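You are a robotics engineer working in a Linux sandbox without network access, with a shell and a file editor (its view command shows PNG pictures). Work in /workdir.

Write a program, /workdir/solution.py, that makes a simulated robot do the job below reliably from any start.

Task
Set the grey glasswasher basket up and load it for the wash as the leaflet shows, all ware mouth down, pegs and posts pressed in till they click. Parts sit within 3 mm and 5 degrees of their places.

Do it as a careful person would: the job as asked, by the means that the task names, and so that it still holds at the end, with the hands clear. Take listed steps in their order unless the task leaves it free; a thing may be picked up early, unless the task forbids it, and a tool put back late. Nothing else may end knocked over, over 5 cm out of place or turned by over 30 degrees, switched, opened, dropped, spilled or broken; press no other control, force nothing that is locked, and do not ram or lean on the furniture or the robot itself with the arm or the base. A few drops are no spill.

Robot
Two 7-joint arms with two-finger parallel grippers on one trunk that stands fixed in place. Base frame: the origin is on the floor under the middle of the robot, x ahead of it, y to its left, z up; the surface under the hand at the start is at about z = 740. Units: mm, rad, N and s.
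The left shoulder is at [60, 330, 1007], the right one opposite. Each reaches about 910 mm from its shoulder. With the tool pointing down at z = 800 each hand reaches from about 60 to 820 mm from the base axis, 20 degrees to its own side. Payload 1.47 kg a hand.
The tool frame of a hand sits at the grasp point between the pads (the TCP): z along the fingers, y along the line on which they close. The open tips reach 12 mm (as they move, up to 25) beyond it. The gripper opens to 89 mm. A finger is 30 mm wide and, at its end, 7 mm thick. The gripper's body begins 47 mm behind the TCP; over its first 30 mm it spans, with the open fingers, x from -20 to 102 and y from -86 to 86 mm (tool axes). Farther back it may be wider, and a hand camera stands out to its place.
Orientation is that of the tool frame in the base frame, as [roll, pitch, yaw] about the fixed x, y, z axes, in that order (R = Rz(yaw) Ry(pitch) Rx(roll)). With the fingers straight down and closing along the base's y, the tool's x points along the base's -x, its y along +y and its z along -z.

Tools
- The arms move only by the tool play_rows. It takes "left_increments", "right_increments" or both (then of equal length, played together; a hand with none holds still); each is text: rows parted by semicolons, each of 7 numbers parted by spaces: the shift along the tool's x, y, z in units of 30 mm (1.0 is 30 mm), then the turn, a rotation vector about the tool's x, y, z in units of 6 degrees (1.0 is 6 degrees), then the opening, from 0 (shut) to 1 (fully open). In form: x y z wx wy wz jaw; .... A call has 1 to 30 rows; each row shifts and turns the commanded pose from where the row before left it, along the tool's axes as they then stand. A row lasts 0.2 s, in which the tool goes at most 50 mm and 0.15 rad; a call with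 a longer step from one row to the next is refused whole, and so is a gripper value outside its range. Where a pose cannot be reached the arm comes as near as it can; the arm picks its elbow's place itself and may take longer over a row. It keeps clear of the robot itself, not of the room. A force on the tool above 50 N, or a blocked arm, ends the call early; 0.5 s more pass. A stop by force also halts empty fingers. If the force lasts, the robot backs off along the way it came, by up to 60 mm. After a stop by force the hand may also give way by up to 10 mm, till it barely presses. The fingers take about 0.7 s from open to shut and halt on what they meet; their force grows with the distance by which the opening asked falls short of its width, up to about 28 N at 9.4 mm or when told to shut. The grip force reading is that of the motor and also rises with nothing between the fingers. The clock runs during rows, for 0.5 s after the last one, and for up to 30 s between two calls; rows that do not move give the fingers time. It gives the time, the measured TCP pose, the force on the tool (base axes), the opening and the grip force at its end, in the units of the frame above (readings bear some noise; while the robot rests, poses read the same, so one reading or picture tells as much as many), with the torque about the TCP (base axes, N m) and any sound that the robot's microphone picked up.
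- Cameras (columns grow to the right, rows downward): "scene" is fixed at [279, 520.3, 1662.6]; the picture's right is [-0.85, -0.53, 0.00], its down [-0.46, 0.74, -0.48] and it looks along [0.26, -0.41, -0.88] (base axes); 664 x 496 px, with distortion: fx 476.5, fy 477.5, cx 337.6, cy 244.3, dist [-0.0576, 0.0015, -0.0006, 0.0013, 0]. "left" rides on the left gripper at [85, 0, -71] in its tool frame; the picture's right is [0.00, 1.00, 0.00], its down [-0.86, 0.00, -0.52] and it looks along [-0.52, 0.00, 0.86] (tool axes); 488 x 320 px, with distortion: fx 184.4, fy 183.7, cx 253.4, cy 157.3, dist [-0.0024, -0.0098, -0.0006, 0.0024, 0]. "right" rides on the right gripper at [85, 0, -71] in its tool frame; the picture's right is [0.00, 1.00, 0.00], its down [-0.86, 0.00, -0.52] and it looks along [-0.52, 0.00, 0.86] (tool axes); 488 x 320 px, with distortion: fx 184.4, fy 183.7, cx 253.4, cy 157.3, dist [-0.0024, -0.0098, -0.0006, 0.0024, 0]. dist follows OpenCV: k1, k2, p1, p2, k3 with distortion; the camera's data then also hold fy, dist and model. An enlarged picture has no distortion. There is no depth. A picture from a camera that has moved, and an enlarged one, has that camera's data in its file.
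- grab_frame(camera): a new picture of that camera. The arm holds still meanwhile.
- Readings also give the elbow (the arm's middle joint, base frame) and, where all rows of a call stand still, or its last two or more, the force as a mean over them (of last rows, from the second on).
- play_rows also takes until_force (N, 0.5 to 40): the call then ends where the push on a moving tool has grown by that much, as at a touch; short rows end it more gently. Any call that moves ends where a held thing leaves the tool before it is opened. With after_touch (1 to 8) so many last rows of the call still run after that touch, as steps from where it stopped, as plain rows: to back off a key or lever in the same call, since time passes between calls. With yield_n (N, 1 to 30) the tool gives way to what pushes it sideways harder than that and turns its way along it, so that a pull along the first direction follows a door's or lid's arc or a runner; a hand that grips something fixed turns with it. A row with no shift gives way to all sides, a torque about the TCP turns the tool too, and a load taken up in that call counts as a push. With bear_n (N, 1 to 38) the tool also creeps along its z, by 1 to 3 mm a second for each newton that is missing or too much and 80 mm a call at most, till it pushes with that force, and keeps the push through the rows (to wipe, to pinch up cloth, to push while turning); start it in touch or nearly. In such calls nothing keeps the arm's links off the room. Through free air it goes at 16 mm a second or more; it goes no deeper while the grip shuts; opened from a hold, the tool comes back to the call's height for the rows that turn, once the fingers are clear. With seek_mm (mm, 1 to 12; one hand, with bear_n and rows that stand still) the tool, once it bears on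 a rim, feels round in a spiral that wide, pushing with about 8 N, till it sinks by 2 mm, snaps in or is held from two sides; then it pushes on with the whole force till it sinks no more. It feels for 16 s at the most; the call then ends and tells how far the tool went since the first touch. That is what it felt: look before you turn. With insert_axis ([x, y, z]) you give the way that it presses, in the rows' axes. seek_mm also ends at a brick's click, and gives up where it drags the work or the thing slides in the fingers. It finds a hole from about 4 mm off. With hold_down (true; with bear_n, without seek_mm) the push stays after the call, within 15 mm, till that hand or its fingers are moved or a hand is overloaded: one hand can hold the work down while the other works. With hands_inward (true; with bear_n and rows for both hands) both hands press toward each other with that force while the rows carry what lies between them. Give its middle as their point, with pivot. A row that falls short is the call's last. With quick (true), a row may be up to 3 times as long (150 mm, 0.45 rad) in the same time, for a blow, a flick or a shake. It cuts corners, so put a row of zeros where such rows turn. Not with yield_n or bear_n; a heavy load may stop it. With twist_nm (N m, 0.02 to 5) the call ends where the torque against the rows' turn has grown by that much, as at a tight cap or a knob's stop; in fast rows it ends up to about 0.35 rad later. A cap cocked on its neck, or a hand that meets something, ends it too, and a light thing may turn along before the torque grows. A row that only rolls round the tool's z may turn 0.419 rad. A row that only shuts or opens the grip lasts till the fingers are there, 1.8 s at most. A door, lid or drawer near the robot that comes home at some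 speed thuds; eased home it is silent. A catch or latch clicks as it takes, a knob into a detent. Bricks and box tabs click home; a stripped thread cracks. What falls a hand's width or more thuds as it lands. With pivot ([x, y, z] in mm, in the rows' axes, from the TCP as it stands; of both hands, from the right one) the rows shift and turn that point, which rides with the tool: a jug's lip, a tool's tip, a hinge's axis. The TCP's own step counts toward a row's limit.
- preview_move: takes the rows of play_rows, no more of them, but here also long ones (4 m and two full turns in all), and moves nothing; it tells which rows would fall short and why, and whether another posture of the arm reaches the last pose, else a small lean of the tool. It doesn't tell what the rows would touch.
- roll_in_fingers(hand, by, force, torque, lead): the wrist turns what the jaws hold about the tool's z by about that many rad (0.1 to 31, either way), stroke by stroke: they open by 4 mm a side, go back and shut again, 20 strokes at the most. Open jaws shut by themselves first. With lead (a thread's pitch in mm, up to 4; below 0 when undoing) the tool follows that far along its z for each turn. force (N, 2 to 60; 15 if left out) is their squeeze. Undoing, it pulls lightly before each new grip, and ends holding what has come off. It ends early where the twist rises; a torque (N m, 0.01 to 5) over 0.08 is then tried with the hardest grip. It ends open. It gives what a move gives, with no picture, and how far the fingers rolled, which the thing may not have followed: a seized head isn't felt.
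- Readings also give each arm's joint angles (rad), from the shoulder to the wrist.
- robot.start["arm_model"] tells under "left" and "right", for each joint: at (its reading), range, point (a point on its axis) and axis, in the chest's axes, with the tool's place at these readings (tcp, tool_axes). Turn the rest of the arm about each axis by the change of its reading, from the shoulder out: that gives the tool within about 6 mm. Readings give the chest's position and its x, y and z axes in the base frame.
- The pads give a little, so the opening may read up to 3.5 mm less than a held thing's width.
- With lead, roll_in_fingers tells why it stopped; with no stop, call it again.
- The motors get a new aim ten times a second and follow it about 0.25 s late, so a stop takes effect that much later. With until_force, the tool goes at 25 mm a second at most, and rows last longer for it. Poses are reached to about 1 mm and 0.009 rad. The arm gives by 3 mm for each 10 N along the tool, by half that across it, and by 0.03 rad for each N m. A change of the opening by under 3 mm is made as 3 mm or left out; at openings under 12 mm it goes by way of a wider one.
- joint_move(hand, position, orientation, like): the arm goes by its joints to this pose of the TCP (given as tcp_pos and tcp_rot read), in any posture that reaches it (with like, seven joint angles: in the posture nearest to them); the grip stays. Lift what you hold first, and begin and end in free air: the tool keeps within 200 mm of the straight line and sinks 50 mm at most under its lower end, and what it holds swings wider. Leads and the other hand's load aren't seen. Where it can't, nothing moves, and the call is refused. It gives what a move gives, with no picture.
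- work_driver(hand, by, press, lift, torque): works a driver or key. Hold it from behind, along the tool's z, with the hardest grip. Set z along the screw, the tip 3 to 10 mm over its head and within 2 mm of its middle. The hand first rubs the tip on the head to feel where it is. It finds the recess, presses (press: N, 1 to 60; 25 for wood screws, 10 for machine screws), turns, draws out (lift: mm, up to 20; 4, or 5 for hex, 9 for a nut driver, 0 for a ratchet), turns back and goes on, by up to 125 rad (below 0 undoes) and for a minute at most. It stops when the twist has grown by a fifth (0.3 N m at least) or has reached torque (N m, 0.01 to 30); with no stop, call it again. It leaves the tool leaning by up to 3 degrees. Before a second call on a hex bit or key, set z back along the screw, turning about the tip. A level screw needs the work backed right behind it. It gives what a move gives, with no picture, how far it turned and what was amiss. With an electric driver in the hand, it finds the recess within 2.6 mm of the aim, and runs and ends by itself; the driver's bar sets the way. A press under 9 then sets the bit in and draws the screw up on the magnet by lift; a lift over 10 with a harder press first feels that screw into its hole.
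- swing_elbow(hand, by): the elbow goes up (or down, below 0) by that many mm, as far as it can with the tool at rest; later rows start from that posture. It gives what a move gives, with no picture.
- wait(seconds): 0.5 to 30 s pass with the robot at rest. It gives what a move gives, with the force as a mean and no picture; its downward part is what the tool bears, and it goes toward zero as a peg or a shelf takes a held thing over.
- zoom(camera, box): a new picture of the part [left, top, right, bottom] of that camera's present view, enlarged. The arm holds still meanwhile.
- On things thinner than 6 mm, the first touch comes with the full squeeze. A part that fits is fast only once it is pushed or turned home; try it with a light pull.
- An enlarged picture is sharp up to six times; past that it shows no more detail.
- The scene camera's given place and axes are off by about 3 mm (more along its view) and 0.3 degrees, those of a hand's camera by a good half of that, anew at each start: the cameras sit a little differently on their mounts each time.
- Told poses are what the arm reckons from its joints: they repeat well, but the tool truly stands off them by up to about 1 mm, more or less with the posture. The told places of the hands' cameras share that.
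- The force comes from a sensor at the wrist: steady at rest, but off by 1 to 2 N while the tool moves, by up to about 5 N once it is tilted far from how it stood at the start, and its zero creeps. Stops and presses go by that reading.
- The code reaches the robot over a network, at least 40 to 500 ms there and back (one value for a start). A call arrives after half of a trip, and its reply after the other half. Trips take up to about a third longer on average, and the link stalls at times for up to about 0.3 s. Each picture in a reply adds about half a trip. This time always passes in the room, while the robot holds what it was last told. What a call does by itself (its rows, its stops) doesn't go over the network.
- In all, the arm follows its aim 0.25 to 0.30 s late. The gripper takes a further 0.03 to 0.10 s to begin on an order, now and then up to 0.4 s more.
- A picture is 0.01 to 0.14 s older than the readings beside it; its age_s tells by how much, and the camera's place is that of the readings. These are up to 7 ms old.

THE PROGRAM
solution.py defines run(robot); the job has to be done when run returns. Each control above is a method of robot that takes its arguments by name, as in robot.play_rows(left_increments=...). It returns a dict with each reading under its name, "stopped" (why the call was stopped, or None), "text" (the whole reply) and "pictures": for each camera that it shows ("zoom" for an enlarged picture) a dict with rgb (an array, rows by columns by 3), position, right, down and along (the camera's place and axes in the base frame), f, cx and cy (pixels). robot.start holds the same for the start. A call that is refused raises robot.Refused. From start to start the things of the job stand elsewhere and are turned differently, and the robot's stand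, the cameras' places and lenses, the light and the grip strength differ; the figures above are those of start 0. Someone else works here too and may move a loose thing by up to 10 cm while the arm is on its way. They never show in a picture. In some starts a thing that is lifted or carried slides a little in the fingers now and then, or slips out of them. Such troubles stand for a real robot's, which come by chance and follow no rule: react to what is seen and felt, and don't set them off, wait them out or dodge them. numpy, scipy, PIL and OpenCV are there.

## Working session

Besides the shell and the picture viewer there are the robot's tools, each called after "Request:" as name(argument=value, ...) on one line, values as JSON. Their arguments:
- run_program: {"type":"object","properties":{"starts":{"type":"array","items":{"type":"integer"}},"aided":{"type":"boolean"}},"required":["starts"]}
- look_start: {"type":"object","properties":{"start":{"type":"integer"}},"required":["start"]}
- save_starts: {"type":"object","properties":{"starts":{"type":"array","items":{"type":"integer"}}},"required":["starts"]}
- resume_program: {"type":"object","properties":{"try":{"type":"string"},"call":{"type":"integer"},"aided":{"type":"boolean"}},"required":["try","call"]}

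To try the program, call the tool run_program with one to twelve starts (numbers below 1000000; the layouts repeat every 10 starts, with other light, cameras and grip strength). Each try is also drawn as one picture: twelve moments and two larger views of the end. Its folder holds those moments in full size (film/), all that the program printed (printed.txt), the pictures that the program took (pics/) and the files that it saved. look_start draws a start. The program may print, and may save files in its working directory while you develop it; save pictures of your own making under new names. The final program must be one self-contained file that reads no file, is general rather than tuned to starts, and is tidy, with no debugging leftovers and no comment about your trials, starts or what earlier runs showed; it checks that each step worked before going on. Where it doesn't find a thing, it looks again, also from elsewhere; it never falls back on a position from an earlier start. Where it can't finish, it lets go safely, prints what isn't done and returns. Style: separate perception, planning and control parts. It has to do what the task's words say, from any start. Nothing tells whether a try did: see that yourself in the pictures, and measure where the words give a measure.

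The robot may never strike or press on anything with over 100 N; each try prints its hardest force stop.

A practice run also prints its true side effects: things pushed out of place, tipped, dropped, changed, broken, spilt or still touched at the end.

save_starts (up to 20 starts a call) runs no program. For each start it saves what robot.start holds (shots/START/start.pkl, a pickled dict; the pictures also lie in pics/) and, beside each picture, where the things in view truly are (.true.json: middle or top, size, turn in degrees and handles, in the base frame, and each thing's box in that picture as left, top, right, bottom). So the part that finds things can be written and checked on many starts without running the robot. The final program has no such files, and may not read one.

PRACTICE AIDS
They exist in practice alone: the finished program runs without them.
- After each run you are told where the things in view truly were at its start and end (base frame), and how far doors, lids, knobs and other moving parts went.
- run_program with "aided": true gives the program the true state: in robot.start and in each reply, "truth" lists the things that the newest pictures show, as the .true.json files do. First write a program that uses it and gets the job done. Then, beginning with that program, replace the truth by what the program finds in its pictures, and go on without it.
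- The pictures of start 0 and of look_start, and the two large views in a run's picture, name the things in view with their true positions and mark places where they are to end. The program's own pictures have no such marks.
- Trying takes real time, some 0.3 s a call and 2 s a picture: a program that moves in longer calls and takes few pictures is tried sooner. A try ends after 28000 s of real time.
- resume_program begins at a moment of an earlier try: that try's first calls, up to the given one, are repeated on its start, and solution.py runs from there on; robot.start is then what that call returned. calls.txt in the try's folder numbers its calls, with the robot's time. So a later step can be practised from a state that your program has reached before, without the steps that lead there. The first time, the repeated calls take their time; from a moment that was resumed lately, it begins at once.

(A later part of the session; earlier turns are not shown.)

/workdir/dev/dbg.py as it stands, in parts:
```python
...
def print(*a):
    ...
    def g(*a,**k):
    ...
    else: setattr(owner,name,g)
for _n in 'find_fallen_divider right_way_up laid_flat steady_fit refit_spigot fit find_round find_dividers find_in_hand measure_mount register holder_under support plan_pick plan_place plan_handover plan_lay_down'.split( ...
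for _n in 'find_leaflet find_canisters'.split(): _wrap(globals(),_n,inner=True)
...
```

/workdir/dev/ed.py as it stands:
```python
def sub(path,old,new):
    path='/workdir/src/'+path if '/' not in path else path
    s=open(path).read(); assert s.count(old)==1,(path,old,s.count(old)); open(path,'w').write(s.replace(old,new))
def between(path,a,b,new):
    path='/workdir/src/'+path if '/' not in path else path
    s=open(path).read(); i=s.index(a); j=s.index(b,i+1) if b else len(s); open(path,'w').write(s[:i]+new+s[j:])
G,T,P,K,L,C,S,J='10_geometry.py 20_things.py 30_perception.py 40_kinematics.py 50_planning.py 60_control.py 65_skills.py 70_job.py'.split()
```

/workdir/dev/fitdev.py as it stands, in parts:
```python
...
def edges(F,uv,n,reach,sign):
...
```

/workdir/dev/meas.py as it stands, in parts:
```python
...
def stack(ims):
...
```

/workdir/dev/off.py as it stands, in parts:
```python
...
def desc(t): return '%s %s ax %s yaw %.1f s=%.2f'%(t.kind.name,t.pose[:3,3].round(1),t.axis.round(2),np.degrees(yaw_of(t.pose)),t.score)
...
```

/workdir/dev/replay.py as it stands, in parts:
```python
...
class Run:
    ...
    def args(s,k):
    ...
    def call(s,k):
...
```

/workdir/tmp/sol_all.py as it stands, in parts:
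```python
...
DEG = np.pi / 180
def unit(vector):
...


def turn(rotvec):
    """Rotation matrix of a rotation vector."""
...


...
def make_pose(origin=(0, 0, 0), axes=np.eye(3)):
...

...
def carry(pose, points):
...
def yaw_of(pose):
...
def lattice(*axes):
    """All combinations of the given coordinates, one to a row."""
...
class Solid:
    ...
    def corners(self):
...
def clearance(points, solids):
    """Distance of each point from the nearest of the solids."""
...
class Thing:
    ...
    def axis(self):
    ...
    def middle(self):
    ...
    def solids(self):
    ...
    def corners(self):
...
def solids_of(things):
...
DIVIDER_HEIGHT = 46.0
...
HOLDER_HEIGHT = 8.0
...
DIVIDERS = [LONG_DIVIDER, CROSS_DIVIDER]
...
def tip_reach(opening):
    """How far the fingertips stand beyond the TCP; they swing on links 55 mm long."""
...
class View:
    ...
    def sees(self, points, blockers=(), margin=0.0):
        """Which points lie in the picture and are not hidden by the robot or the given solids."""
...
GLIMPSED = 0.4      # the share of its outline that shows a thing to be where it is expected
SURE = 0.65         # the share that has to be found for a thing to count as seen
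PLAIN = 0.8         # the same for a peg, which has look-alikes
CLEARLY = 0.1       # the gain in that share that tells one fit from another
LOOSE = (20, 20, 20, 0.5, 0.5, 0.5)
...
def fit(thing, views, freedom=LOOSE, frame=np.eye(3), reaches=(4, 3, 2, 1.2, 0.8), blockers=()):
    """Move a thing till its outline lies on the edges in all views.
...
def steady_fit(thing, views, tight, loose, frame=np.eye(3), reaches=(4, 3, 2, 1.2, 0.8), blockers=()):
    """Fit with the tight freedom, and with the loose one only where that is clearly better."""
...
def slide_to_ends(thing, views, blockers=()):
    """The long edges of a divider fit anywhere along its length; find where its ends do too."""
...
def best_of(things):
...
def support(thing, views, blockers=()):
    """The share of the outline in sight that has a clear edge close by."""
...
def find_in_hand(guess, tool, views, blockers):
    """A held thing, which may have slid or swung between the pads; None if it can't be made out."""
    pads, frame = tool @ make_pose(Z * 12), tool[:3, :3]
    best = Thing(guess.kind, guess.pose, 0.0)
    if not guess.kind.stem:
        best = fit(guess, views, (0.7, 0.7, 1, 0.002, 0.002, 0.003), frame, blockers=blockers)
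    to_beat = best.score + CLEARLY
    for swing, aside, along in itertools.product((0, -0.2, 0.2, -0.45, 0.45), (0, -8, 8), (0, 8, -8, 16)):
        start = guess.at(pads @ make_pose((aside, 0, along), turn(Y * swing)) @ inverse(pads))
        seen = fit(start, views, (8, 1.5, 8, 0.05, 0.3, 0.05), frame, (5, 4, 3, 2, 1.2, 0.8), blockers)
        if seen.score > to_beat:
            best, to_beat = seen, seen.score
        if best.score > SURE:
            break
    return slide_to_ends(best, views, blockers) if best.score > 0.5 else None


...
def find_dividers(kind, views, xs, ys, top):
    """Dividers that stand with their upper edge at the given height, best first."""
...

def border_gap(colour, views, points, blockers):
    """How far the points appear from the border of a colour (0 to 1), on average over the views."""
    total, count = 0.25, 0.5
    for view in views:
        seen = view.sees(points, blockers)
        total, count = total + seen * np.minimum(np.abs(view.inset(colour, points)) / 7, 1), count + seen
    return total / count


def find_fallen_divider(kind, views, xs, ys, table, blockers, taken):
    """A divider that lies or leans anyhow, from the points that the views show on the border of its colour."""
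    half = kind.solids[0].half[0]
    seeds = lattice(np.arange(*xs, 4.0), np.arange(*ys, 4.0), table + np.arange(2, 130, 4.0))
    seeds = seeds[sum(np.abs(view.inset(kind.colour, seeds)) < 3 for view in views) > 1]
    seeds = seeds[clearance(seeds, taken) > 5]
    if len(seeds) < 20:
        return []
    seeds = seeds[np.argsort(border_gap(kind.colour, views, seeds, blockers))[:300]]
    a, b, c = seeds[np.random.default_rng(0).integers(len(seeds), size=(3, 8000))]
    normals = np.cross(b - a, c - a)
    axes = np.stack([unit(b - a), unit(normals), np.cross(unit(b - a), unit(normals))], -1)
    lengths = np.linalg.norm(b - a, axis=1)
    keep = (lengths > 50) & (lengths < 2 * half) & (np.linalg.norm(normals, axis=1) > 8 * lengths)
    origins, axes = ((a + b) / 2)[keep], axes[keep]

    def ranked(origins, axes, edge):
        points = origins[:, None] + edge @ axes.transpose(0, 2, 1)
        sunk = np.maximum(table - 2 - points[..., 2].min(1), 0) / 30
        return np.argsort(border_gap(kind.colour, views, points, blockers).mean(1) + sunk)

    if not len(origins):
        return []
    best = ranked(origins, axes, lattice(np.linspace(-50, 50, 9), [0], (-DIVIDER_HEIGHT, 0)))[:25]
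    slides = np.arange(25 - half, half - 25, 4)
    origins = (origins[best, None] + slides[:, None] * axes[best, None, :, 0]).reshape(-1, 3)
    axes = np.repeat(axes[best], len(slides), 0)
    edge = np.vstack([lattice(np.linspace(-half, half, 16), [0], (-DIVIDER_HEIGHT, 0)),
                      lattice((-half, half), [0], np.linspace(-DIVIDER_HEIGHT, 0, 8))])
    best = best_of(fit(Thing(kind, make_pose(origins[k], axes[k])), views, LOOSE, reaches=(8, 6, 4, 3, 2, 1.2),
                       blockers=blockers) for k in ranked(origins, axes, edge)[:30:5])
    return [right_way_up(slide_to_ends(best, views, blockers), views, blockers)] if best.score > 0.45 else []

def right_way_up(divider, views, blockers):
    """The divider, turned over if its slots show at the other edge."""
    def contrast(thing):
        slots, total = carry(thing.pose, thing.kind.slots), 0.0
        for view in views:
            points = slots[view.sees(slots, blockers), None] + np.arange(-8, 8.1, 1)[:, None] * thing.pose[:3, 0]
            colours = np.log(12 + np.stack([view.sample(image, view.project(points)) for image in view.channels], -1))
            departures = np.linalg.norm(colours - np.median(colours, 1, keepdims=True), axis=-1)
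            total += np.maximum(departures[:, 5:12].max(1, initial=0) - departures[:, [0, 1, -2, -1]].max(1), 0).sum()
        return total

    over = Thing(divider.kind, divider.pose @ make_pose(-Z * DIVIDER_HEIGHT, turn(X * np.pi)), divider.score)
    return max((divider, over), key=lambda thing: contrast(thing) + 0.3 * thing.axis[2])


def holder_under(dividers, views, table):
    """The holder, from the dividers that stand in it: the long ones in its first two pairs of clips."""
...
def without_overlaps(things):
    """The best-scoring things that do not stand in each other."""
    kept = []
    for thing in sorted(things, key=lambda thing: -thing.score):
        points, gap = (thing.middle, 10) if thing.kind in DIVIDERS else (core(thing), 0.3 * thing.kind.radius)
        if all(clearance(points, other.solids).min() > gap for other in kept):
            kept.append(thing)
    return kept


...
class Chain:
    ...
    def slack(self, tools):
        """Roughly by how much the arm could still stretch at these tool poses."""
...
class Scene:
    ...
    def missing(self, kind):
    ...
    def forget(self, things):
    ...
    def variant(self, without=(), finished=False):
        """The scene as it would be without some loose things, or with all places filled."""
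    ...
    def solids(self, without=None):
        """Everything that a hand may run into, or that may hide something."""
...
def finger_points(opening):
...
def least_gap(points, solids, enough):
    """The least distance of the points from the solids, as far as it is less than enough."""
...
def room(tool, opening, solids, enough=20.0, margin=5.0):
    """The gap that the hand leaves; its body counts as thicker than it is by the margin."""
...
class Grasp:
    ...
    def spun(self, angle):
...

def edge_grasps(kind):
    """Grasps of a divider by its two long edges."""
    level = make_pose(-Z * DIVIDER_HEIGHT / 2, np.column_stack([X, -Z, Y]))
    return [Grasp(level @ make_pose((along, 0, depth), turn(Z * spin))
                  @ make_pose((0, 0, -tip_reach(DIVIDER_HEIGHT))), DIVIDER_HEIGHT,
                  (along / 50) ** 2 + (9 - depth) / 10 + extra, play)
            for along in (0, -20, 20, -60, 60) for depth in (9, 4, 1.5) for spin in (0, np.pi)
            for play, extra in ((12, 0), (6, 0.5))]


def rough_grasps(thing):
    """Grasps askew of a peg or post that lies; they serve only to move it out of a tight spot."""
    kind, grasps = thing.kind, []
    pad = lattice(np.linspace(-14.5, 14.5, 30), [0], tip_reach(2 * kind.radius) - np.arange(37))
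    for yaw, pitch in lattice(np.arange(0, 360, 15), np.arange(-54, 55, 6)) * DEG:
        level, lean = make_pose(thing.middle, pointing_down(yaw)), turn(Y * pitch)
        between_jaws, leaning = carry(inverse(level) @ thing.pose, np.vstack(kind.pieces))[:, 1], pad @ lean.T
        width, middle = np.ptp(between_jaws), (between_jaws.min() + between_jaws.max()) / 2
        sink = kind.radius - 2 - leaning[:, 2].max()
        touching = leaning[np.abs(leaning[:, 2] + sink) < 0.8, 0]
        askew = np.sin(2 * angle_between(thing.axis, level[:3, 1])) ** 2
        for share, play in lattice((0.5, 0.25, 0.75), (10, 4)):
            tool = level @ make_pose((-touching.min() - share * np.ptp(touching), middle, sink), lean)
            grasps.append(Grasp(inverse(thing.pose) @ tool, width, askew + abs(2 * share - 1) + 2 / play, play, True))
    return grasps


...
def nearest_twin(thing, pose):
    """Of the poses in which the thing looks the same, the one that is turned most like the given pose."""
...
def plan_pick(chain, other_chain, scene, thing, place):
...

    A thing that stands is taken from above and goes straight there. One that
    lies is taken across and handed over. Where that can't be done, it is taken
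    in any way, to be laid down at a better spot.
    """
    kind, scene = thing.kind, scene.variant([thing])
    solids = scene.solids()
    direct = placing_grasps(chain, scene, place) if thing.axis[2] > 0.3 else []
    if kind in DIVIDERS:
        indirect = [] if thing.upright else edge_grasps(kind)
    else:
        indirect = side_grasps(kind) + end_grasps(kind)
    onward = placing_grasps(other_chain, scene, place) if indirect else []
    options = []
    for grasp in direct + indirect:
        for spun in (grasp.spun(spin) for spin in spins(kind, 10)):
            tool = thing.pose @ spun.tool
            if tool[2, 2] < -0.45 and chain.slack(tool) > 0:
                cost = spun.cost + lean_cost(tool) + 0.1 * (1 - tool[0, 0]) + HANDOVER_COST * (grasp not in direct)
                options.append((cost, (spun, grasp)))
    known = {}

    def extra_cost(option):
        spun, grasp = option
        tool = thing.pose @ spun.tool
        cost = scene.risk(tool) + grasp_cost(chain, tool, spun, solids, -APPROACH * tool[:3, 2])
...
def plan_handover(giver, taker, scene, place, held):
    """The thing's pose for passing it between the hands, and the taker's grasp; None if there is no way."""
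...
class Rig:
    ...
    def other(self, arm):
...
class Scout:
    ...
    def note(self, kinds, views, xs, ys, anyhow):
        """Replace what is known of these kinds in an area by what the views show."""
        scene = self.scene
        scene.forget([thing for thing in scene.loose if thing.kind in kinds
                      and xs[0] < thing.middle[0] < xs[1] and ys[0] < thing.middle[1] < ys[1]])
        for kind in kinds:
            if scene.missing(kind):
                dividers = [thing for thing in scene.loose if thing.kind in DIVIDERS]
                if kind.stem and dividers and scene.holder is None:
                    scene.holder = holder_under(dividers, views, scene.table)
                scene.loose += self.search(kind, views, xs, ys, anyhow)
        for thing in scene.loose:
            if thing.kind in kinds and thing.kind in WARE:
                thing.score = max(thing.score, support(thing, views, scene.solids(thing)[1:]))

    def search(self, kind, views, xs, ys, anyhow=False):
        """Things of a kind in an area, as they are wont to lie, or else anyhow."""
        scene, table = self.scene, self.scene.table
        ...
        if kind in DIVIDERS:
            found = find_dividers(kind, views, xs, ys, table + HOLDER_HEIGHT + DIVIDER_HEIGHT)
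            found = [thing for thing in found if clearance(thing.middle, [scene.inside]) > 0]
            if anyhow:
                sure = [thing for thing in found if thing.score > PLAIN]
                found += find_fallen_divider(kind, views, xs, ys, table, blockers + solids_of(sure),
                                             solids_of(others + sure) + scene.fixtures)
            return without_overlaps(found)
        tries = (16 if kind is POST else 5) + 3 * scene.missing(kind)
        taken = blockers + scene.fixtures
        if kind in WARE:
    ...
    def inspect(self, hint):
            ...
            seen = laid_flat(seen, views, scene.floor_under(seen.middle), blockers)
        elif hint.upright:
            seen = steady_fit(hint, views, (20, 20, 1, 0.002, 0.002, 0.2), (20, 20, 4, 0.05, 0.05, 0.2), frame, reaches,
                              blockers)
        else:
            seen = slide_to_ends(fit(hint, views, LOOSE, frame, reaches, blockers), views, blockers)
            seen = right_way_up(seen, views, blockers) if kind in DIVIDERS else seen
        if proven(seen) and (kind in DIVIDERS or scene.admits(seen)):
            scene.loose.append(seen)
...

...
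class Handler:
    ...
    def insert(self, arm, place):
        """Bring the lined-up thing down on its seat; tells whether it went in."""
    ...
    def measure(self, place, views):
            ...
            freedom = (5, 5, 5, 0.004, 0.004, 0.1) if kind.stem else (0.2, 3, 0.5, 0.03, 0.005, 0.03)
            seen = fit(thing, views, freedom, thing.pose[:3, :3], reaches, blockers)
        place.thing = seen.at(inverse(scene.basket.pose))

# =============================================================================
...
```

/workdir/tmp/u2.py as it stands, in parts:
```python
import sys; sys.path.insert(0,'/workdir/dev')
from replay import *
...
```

View /workdir/tmp/a.png

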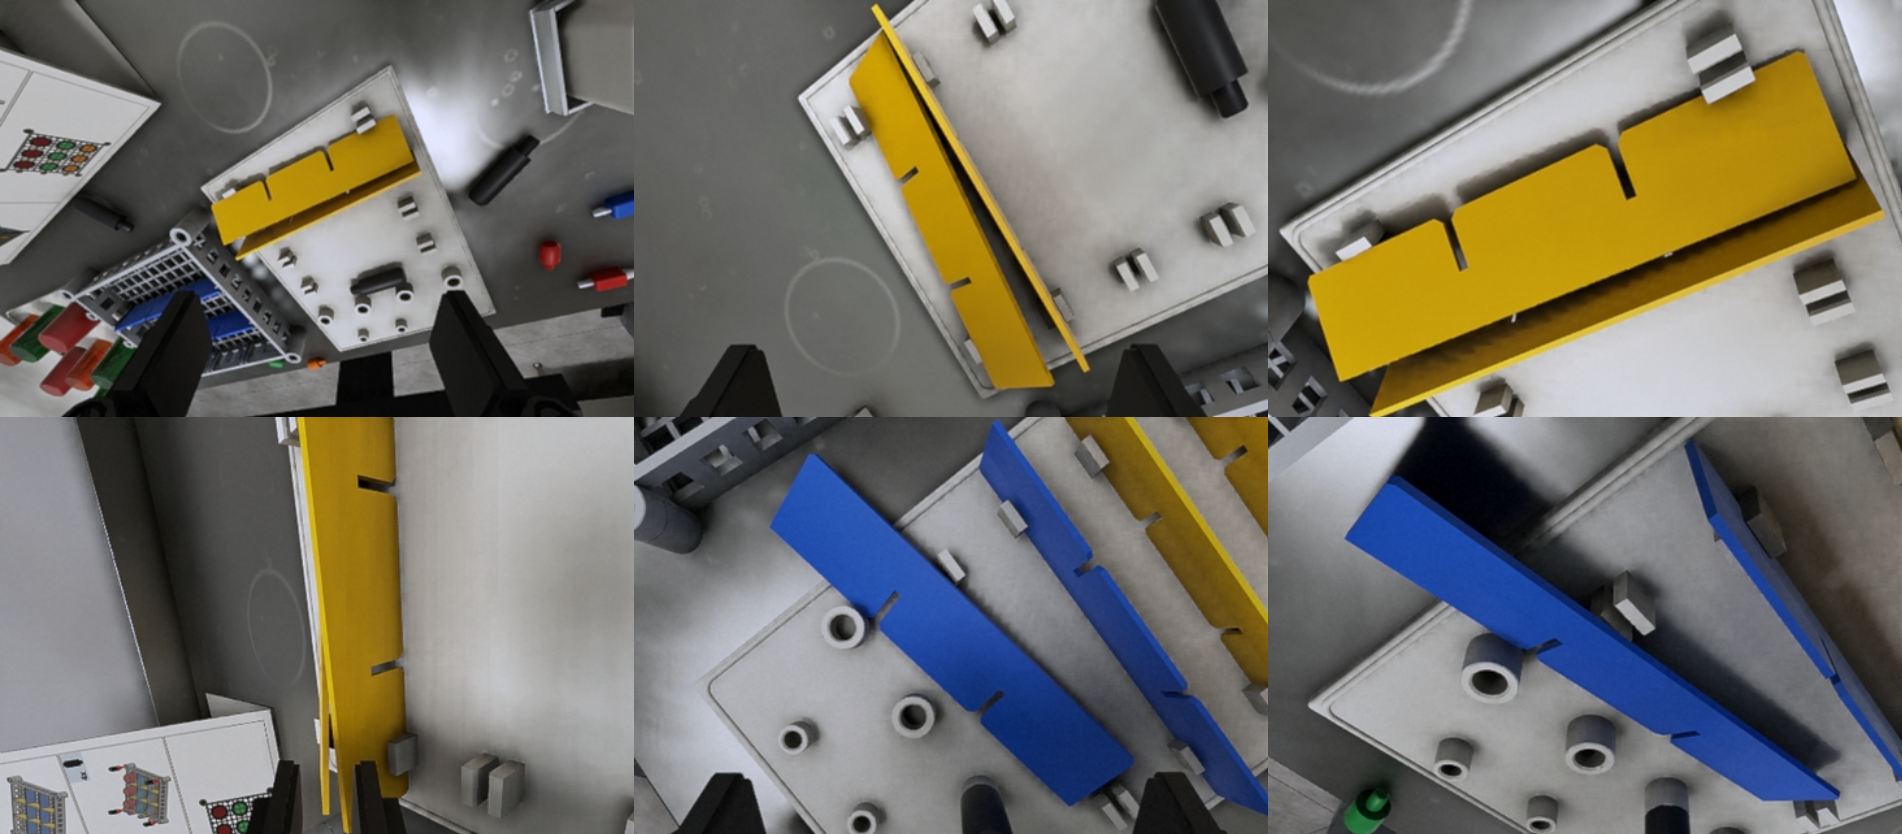

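```bash
cd /workdir; cat > tmp/ed2.py <<'E'
import sys; sys.path.insert(0,'/workdir/dev')
from ed import *
between(P,'def border_gap(','def right_way_up(','''def border_gap(colour, views, points, blockers):
    """How far the points appear from the border of a colour; inside counts less, as a twin may lie behind."""
    total, count = 0.25, 0.5
    for view in views:
        seen, inset = view.sees(points, blockers), view.inset(colour, points)
        total, count = total + seen * np.maximum(np.minimum(inset / 8, 0.5), np.minimum(-inset / 6, 1.5)), count + seen
    return total / count


def find_fallen_dividers(kind, views, xs, ys, zs, blockers, taken):
    """Dividers that lie or lean anyhow, from the points that the views show on the border of their colour."""
    half = kind.solids[0].half[0]
    seeds = lattice(*[np.arange(*limits, 4.0) for limits in (xs, ys, zs)])
    seeds = seeds[sum(np.abs(view.inset(kind.colour, seeds)) < 3 for view in views) > 1]
    seeds = seeds[clearance(seeds, taken) > 4]
    if len(seeds) < 20:
        return []
    seeds = seeds[np.argsort(border_gap(kind.colour, views, seeds, blockers))[:400]]
    a, b, c = seeds[np.random.default_rng(0).integers(len(seeds), size=(3, 8000))]
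    normals, lengths = np.cross(b - a, c - a), np.linalg.norm(b - a, axis=1)
    axes = np.stack([unit(b - a), unit(normals), np.cross(unit(b - a), unit(normals))], -1)
    keep = (lengths > 50) & (lengths < 2 * half) & (np.linalg.norm(normals, axis=1) > 8 * lengths)
    middles, axes = ((a + b - axes[..., 2] * DIVIDER_HEIGHT) / 2)[keep], axes[keep]

    def costs(middles, axes, edge):
        points = middles[..., None, :] + edge @ np.swapaxes(axes, -1, -2)
        sunk = np.maximum(zs[0] - 4 - points[..., 2].min(-1), 0) / 30
        return border_gap(kind.colour, views, points, blockers).mean(-1) + sunk

    sides = (-DIVIDER_HEIGHT / 2, DIVIDER_HEIGHT / 2)
    edge = np.vstack([lattice(np.linspace(-half, half, 16), [0], sides),
                      lattice((-half, half), [0], np.linspace(*sides, 8))])
    ranks, found = costs(middles, axes, lattice(np.linspace(-50, 50, 9), [0], sides)), []
    while len(found) < 12 and np.isfinite(ranks).any():
        k = ranks.argmin()
        slid = middles[k] + np.arange(25 - half, half - 25, 3)[:, None] * axes[k, :, 0]
        pose = make_pose(slid[costs(slid, axes[k], edge).argmin()], axes[k]) @ make_pose(Z * DIVIDER_HEIGHT / 2)
        found.append(fit(Thing(kind, pose), views, LOOSE, reaches=(8, 6, 4, 3, 2, 1.2), blockers=blockers))
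        alike = (np.abs(axes[..., :2] * axes[k, :, :2]).sum(1) > (0.997, 0.96)).all(1)
        ranks[alike & (np.linalg.norm(np.cross(middles - middles[k], axes[k, :, 0]), axis=1) < 7)] = np.inf
    found = without_overlaps(thing for thing in found if thing.score > 0.35)[:2]
    return [right_way_up(slide_to_ends(thing, views, blockers), views, blockers) for thing in found]


def refit_divider(thing, views, blockers):
    """A divider that fits only so-so, sought anew in the space about it."""
    thing = slide_to_ends(thing, views, blockers)
    if thing.kind not in DIVIDERS or thing.score > PLAIN:
        return thing
    limits = np.column_stack([thing.corners.min(0) - 40, thing.corners.max(0) + 40])
    best = best_of(find_fallen_dividers(thing.kind, views, *limits, blockers, blockers))
    better = best and best.score > thing.score + CLEARLY and np.linalg.norm(best.middle - thing.middle) < 45
    return Thing(thing.kind, nearest_twin(best, thing.pose), best.score) if better else thing


''')
sub(P,'''    return slide_to_ends(best, views, blockers) if best.score > 0.5 else None
''','''    best = refit_divider(best, views, blockers)
    return best if best.score > 0.5 else None
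''')
sub(P,'''np.abs(axes[..., :2] * axes[k, :, :2]).sum(1)''','''np.abs((axes[..., :2] * axes[k, :, :2]).sum(1))''')
sub(P,'''(thing.middle, 10) if thing.kind in DIVIDERS''','''(thing.middle, 8) if thing.kind in DIVIDERS''')
between(L,'def edge_grasps(','def rough_grasps(','''def edge_grasps():
    """Grasps of a divider by its two long edges."""
    level, grasps = make_pose(-Z * DIVIDER_HEIGHT / 2, np.column_stack([X, -Z, Y])), []
    for along, depth, roll, spin in lattice((0, -25, 25, -60, 60), (9, 4, 1.5), (0, -14, 14, -28, 28), (0, np.pi)):
        width = DIVIDER_HEIGHT * np.cos(roll * DEG) + 3 * abs(np.sin(roll * DEG))
        sink = depth + DIVIDER_HEIGHT / 2 * abs(np.sin(roll * DEG)) - tip_reach(width)
        tool = level @ make_pose(X * along, turn(X * roll * DEG) @ turn(Z * spin)) @ make_pose(Z * sink)
        cost = (along / 50) ** 2 + (9 - depth) / 10 + (roll / 18) ** 2
        grasps += [Grasp(tool, width, cost + extra, play) for play, extra in ((12, 0), (6, 0.5))]
    return grasps


''')
sub(L,'edge_grasps(kind)','edge_grasps()')
sub(S,'''                found += find_fallen_divider(kind, views, xs, ys, table, blockers + solids_of(sure),
                                             solids_of(others + sure) + scene.fixtures)
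''','''                found += find_fallen_dividers(kind, views, xs, ys, (table + 2, table + 130), blockers + solids_of(sure),
                                              solids_of(others + sure) + scene.fixtures)
''')
between(S,'''        scene.forget([thing for thing in scene.loose if thing.kind in kinds
                      and xs[0]''','''    def search(''','''        former = [thing for thing in scene.loose if thing.kind in kinds
                  and xs[0] < thing.middle[0] < xs[1] and ys[0] < thing.middle[1] < ys[1]]
        scene.forget([thing for thing in former if not (thing.kind in DIVIDERS and thing.upright and thing.score > SURE
                                                        and support(thing, views, scene.solids(thing)[1:]) > GLIMPSED)])
        for kind in kinds:
            if scene.missing(kind):
                dividers = [thing for thing in scene.loose if thing.kind in DIVIDERS]
                if kind.stem and dividers and scene.holder is None:
                    scene.holder = holder_under(dividers, views, scene.table)
                scene.loose += self.search(kind, views, xs, ys, anyhow)
        large = [thing for thing in scene.loose if not thing.kind.stem]
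        for thing in large:
            if thing.kind in kinds:
                screens = scene.solids(thing)[1:] + solids_of(other for other in large if other is not thing)
                thing.score = max(thing.score, support(thing, views, screens))

''')
sub(S,'''            found = [thing for thing in found if clearance(thing.middle, [scene.inside]) > 0]
''','''            found = [thing for thing in found if clearance(thing.middle, solids_of(others) + [scene.inside]) > 8]
''')
sub(S,'''        elif hint.upright:
            seen = steady_fit(hint, views, (20, 20, 1, 0.002, 0.002, 0.2), (20, 20, 4, 0.05, 0.05, 0.2), frame, reaches,
                              blockers)
        else:
            seen = slide_to_ends(fit(hint, views, LOOSE, frame, reaches, blockers), views, blockers)
            seen = right_way_up(seen, views, blockers) if kind in DIVIDERS else seen
''','''        else:
            freedom = (20, 20, 1, 0.002, 0.002, 0.2) if hint.upright else LOOSE
            seen = refit_divider(steady_fit(hint, views, freedom, LOOSE, frame, reaches, blockers), views, blockers)
            seen = right_way_up(seen, views, blockers) if kind in DIVIDERS and not seen.upright else seen
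''')
sub(S,'''            seen = fit(thing, views, freedom, thing.pose[:3, :3], reaches, blockers)
        place.thing''','''            seen = fit(thing, views, freedom, thing.pose[:3, :3], reaches, blockers)
            seen = refit_divider(seen, views, blockers) if seen.score < SURE else seen
        place.thing''')
E
python tmp/ed2.py; sed -i 's/find_fallen_divider right/find_fallen_dividers refit_divider right/' dev/dbg.py
cat > tmp/u3.py <<'E'
import sys; sys.path.insert(0,'/workdir/dev')
from replay import *
def d(t): return '(%s ax%s %.0f s%.2f)'%(t.middle.round(),t.axis.round(1),np.degrees(yaw_of(t.pose))%180,t.score)
for st in map(int,sys.argv[1:]):
    R=Run('022_start%d'%st); c=0
    for k,(name,a,kw,r) in enumerate(R.rec):
        if name=='find_fallen_divider' and c<7:
            a,kw,r=R.args(k); a[4]=(742,870); t0=time.time(); n=find_fallen_dividers(*a); c+=1
            print(st,k,len(a[1]),*map(d,r),'>',*map(d,n),'%.0fs'%(time.time()-t0))
E
python tmp/u3.py 30 31 32 33 34 35 36 37 38
```

```text
30 86 3 ([618. -86. 774.] ax[-0.7  0.7  0.1] 45 s0.95) > ([618. -86. 774.] ax[-0.7  0.7  0.1] 45 s0.95) 1s
30 114 3 ([591. -66. 777.] ax[-0.7  0.7  0.1] 46 s0.96) > ([591. -66. 777.] ax[-0.7  0.7  0.1] 46 s0.96) ([556. 148. 776.] ax[-0.  -0.5  0.9] 180 s0.89) 1s
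31 57 3 ([ 584. -171.  800.] ax[-0.  -0.3  1. ] 89 s0.98) > ([ 584. -171.  800.] ax[-0.  -0.3  1. ] 89 s0.98) 1s
32 70 3 ([ 625. -152.  875.] ax[0.1 1.  0.2] 148 s0.55) > ([ 586. -333.  772.] ax[0. 0. 1.] 90 s0.95) ([ 626. -110.  876.] ax[ 0.1 -1.   0.1] 18 s0.55) 1s
33 52 3 > ([ 585. -281.  769.] ax[ 0. -0.  1.] 90 s0.94) ([ 597. -281.  782.] ax[ 0.3 -0.   1. ] 90 s0.51) 1s
33 112 3 ([604. -30. 796.] ax[-0.1  0.8  0.6] 6 s0.96) > ([604. -30. 796.] ax[-0.1  0.8  0.6] 6 s0.96) ([606.  45. 772.] ax[-0.  -0.3  1. ] 0 s0.91) 1s
34 56 3 ([636. -68. 782.] ax[ 1.  -0.2 -0. ] 80 s0.93) > ([636. -68. 782.] ax[ 1.  -0.2 -0. ] 80 s0.93) ([623. -58. 802.] ax[0.4 0.2 0.9] 79 s0.56) 1s
34 85 3 ([638. -52. 791.] ax[0.3 0.  0.9] 90 s0.60) > ([ 628. -254.  770.] ax[ 0. -0.  1.] 92 s0.97) ([638. -52. 791.] ax[0.3 0.  0.9] 90 s0.59) 1s
34 111 3 ([ 675. -270.  778.] ax[ 0.  -0.1  1. ] 92 s0.69) > ([ 707. -266.  768.] ax[-0.8 -0.   0.6] 88 s0.83) ([ 674. -269.  779.] ax[ 0.1 -0.1  1. ] 92 s0.67) 1s
34 119 3 ([ 707. -265.  770.] ax[-0.8 -0.   0.6] 88 s0.89) > ([ 707. -265.  770.] ax[-0.8 -0.   0.6] 88 s0.89) ([ 679. -268.  770.] ax[-0.  0.  1.] 92 s0.70) 1s
34 131 3 ([ 691. -271.  766.] ax[0.1 0.  1. ] 90 s0.71) > ([ 723. -271.  771.] ax[-0.8  0.   0.6] 85 s0.90) ([ 690. -271.  766.] ax[0.1 0.  1. ] 90 s0.71) 1s
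34 134 10 > ([ 724. -271.  773.] ax[-0.8  0.   0.6] 85 s0.76) ([ 723. -270.  750.] ax[-0.9  0.1 -0.5] 85 s0.65) 4s
34 136 10 > ([ 724. -270.  771.] ax[-0.8  0.   0.6] 85 s0.77) ([ 745. -330.  890.] ax[-0.8 -0.3  0.5] 63 s0.56) 4s
35 53 3 ([ 666. -175.  800.] ax[ 1.  -0.1 -0.3] 85 s0.58) > ([ 637. -174.  769.] ax[0. 0. 1.] 85 s0.99) ([ 687. -176.  771.] ax[0. 0. 1.] 85 s0.98) 1s
35 99 3 ([ 779. -184.  806.] ax[-0.4  0.   0.9] 85 s0.47) > ([ 756. -181.  766.] ax[ 1.  -0.1 -0. ] 85 s0.92) ([ 787. -184.  772.] ax[-0.  0.  1.] 85 s0.73) 1s
35 102 10 ([ 787. -183.  771.] ax[-0. -0.  1.] 85 s0.76) > ([ 788. -185.  765.] ax[-0.   0.1  1. ] 85 s0.73) ([ 780. -206.  810.] ax[-0.2  0.2  0.9] 84 s0.74) 3s
35 112 10 ([ 787. -183.  773.] ax[-0. -0.  1.] 85 s0.78) > ([ 787. -183.  773.] ax[-0. -0.  1.] 85 s0.82) ([ 775. -220.  838.] ax[-0.2 -0.6  0.7] 93 s0.58) 3s
35 114 10 ([ 788. -183.  786.] ax[ 0.1 -0.   1. ] 86 s0.56) > ([ 756. -181.  767.] ax[ 1.  -0.1 -0. ] 85 s0.80) ([ 785. -183.  782.] ax[-0.1 -0.   1. ] 85 s0.59) 4s
35 137 10 ([ 737. -182.  778.] ax[ 0.1 -0.1  1. ] 85 s0.47) > ([ 737. -183.  775.] ax[ 0.1 -0.1  1. ] 85 s0.47) 3s
35 145 10 ([ 757. -181.  767.] ax[ 1.  -0.1 -0. ] 85 s0.95) > ([ 757. -181.  767.] ax[ 1.  -0.1 -0. ] 85 s0.95) ([ 743. -180.  787.] ax[ 0.4 -0.   0.9] 85 s0.60) 4s
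36 52 3 > ([ 486. -233.  769.] ax[0. 0. 1.] 90 s0.98) ([ 516. -232.  759.] ax[ 1.  -0.   0.1] 89 s0.43) 1s
36 84 3 ([506.  79. 795.] ax[-0.   0.1  1. ] 180 s0.87) > ([506.  80. 796.] ax[0. 0. 1.] 180 s0.91) 1s
36 108 3 ([ 587. -183.  762.] ax[-0.9  0.4  0. ] 67 s0.96) > ([ 587. -183.  762.] ax[-0.9  0.4  0.1] 67 s0.96) ([ 583. -164.  785.] ax[ 0.4 -0.3  0.9] 67 s0.48) 1s
37 118 3 ([ 677. -183.  768.] ax[-0.2  0.3  0.9] 39 s0.88) > ([606.  39. 797.] ax[0.1 0.  1. ] 180 s0.89) ([ 677. -183.  768.] ax[-0.2  0.3  0.9] 39 s0.88) 1s
38 72 3 ([ 586. -131.  770.] ax[ 0.1 -0.   1. ] 90 s0.98) > ([ 586. -131.  770.] ax[ 0.1 -0.   1. ] 90 s0.98) 1s
38 95 3 ([ 718. -144.  806.] ax[-0.8  0.   0.6] 90 s0.53) > ([ 735. -133.  772.] ax[0. 0. 1.] 90 s0.99) ([ 687. -132.  764.] ax[-0.2  0.   1. ] 90 s0.74) 1s
38 118 3 ([606. 110. 794.] ax[0.  0.9 0.3] 179 s0.97) > ([606. 110. 794.] ax[0.  0.9 0.3] 179 s0.97) ([607. 188. 774.] ax[ 0. -0.  1.] 180 s0.90) 1s
```

```bash
cd /workdir; cat > tmp/ed3.py <<'E'
import sys; sys.path.insert(0,'/workdir/dev')
from ed import *
between(S,'''        if kind in DIVIDERS:
            found = find_dividers(''','''        tries = (16''','''        if kind in DIVIDERS:
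            found = find_dividers(kind, views, xs, ys, table + HOLDER_HEIGHT + DIVIDER_HEIGHT)
            found = [thing for thing in found if clearance(thing.middle, [scene.inside]) > 0]
            if anyhow:
                sure = [thing for thing in found if thing.score > PLAIN]
                found += find_fallen_dividers(kind, views, xs, ys, (table + 2, table + 130), blockers + solids_of(sure),
                                              solids_of(others + sure) + scene.fixtures)
            twins = solids_of(thing for thing in others if thing.kind is kind)
            return without_overlaps(thing for thing in found if clearance(thing.middle, twins) > 13)[:scene.missing(kind)]
''')
sub(P,'''if thing.score > 0.35)[:2]''','''if thing.score > 0.35)[:3]''')
sub(P,'''    best = best_of(find_fallen_dividers(thing.kind, views, *limits, blockers, blockers))
    better = best and best.score > thing.score + CLEARLY and np.linalg.norm(best.middle - thing.middle) < 45
    return Thing(thing.kind, nearest_twin(best, thing.pose), best.score) if better else thing
''','''    best = best_of(other for other in find_fallen_dividers(thing.kind, views, *limits, blockers, blockers)
                   if np.linalg.norm(other.middle - thing.middle) < 35 and other.score > thing.score + CLEARLY)
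    return Thing(thing.kind, nearest_twin(best, thing.pose), best.score) if best else thing
''')
E
python tmp/ed3.py; python - <<'E'
import sys; sys.path.insert(0,'/workdir/dev')
from replay import *
def d(t): return t and '(%s ax%s %.0f s%.2f)'%(t.middle.round(),t.axis.round(2),np.degrees(yaw_of(t.pose))%180,t.score)
R=Run('022_start37')
for k in (88,106,109):
    a,kw,r=R.args(k); t0=time.time(); print(k,d(r),d(refit_divider(r,a[1],a[5])),'%.1f'%(time.time()-t0))
for k in (96,100,103): print(k,d(R.args(k)[2]),d(R.call(k)))
for st in (33,34,36,38,32):
    R=Run('022_start%d'%st)
    for k,(name,a,kw,r) in enumerate(R.rec[:130]):
        if name=='fit' and len(a)==6 and 'divider' in r[1] and r[3]<0.76 and list(a[2])[0]==0.2:
            a,kw,r=R.args(k); print(st,k,d(r),d(refit_divider(r,a[1],a[5])))
R=Run('022_start39')
for k,(name,a,kw,r) in enumerate(R.rec[:75]):
    if name=='plan_pick' and k>56:
        t0=time.time(); c,g=R.call(k); print(k,c,g and (g.tool[:3,3],g.tool[:3,2],g.width,g.play),'%.0fs'%(time.time()-t0))
        if g:
            a=R.args(k)[0]; h=plan_handover(a[0],a[1],a[2].variant([a[3]]),a[4],g); print('  ',h and (h[0][:3,3],h[0][:3,2],h[1].tool[:3,3]))
E
```

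```text
88 ([606.  36. 771.] ax[-0.   -0.09  1.  ] 179 s0.46) ([604.  35. 803.] ax[-0.11  0.07  0.99] 179 s0.93) 1.1
106 ([606.  39. 770.] ax[0.   0.02 1.  ] 179 s0.38) ([606.  36. 797.] ax[0.14 0.03 0.99] 180 s0.93) 1.5
109 ([606.  37. 770.] ax[0.   0.04 1.  ] 180 s0.52) ([606.  37. 798.] ax[0.14 0.03 0.99] 180 s0.93) 1.1
96 None None
100 ([611.  36. 825.] ax[0.   0.07 1.  ] 180 s0.56) ([611.  36. 826.] ax[0.01 0.07 1.  ] 180 s0.56)
103 ([606.  36. 825.] ax[-0.  0.  1.] 0 s0.54) ([606.  36. 825.] ax[-0.  0.  1.] 0 s0.53)
33 110 ([605. -35. 771.] ax[ 0.   -0.01  1.  ] 1 s0.09) ([604. -31. 797.] ax[-0.11  0.8   0.59] 6 s0.97)
34 54 ([639.   0. 771.] ax[-0.04 -0.    1.  ] 91 s0.14) ([639.   0. 771.] ax[-0.04 -0.    1.  ] 91 s0.14)
36 73 ([469.  52. 771.] ax[ 0.02 -0.    1.  ] 90 s0.59) ([469.  51. 795.] ax[-0.01 -0.09  1.  ] 90 s0.95)
36 82 ([504.  91. 771.] ax[ 0.   -0.01  1.  ] 1 s0.05) ([504.  79. 794.] ax[ 0. -0.  1.] 180 s0.94)
38 116 ([605. 112. 772.] ax[-0.   -0.01  1.  ] 179 s0.26) ([605. 110. 793.] ax[0.02 0.95 0.32] 179 s0.97)
32 62 ([591. -49. 772.] ax[-0.  0.  1.] 90 s0.74) ([591. -44. 772.] ax[-0.  0.  1.] 90 s0.78)
59 inf None 2s
60 inf None 2s
61 inf None 2s
62 inf None 2s
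69 inf None 2s
70 inf None 2s
71 inf None 2s
72 inf None 2s
```

```bash
cd /workdir; python - <<'E'
import sys; sys.path.insert(0,'/workdir/dev')
from replay import *
R=Run('022_start39')
a=R.args(59)[0]; ch,_,sc,th,pl=a; print(desc(th),th.corners[:,2].min(),sc.table); so=sc.variant([th]).solids()
res=[]
for g in edge_grasps():
    for sp in (0,np.pi):
        tool=th.pose@g.spun(sp).tool
        if tool[2,2]<-0.45:
            gs=[(least_gap(carry(tool,finger_points(round(w))),[s],9),i) for w in (g.opening,g.width) for i,s in enumerate(so)]
            res.append((min(gs),g.tool[0,3],tool[2,2],g.play,room(tool,g.opening,so),ch.slack(tool)))
for r in sorted(res,reverse=True)[:12]: print(np.round(r[0],1),np.round(r[1:],2),so[r[0][1]].pose[:3,3],so[r[0][1]].half)
E
```

```text
long divider [ 516.5 -252.1  748.8] ax [-0.87 -0.26 -0.43] yaw 106.7 s=0.96 747.2975941060877 740.2595137493211
[-1.7 16. ] [-60.    -1.     6.    -1.46 197.65] [ 577.47 -287.68  743.51] [160.   119.     3.25]
[-1.7 16. ] [-60.    -1.     6.    -1.46 197.65] [ 577.47 -287.68  743.51] [160.   119.     3.25]
[-3.2 16. ] [-60.    -1.     6.    -2.92 198.16] [ 577.47 -287.68  743.51] [160.   119.     3.25]
[-3.2 16. ] [-60.    -1.     6.    -2.92 198.16] [ 577.47 -287.68  743.51] [160.   119.     3.25]
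[-3.2 16. ] [-60.    -1.     6.    -3.23 197.84] [ 577.47 -287.68  743.51] [160.   119.     3.25]
[-3.2 16. ] [-60.    -1.     6.    -3.23 197.84] [ 577.47 -287.68  743.51] [160.   119.     3.25]
[-4.4 68. ] [-60.    -1.    12.    -4.39 197.65] [ 509.34 -326.45  791.53] [11. 11. 28.]
[-4.4 68. ] [-60.    -1.    12.    -4.39 197.65] [ 509.34 -326.45  791.53] [11. 11. 28.]
[-4.5 68. ] [-60.    -1.    12.    -4.5  197.84] [ 509.34 -326.45  791.53] [11. 11. 28.]
[-4.5 68. ] [-60.    -1.    12.    -4.5  197.84] [ 509.34 -326.45  791.53] [11. 11. 28.]
[-4.7 68. ] [-60.    -1.    12.    -4.73 198.16] [ 509.34 -326.45  791.53] [11. 11. 28.]
[-4.7 68. ] [-60.    -1.    12.    -4.73 198.16] [ 509.34 -326.45  791.53] [11. 11. 28.]
```

```bash
cd /workdir && ls && wc -l src/*.py && cat dev/build.sh && ls runs | tail -5
```

```text
dev
pics
runs
shots
solution.py
src
src_016
src_019
src_021
start0
tmp
   195 src/10_geometry.py
   217 src/20_things.py
   668 src/30_perception.py
   130 src/40_kinematics.py
   613 src/50_planning.py
   243 src/60_control.py
   509 src/65_skills.py
   148 src/70_job.py
  2723 total
#!/bin/bash
cd /workdir; cat src/*.py "$@" > solution.py; python -m pyflakes solution.py 2>/dev/null; python -c "import solution"
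022_start35
022_start36
022_start37
022_start38
022_start39
```

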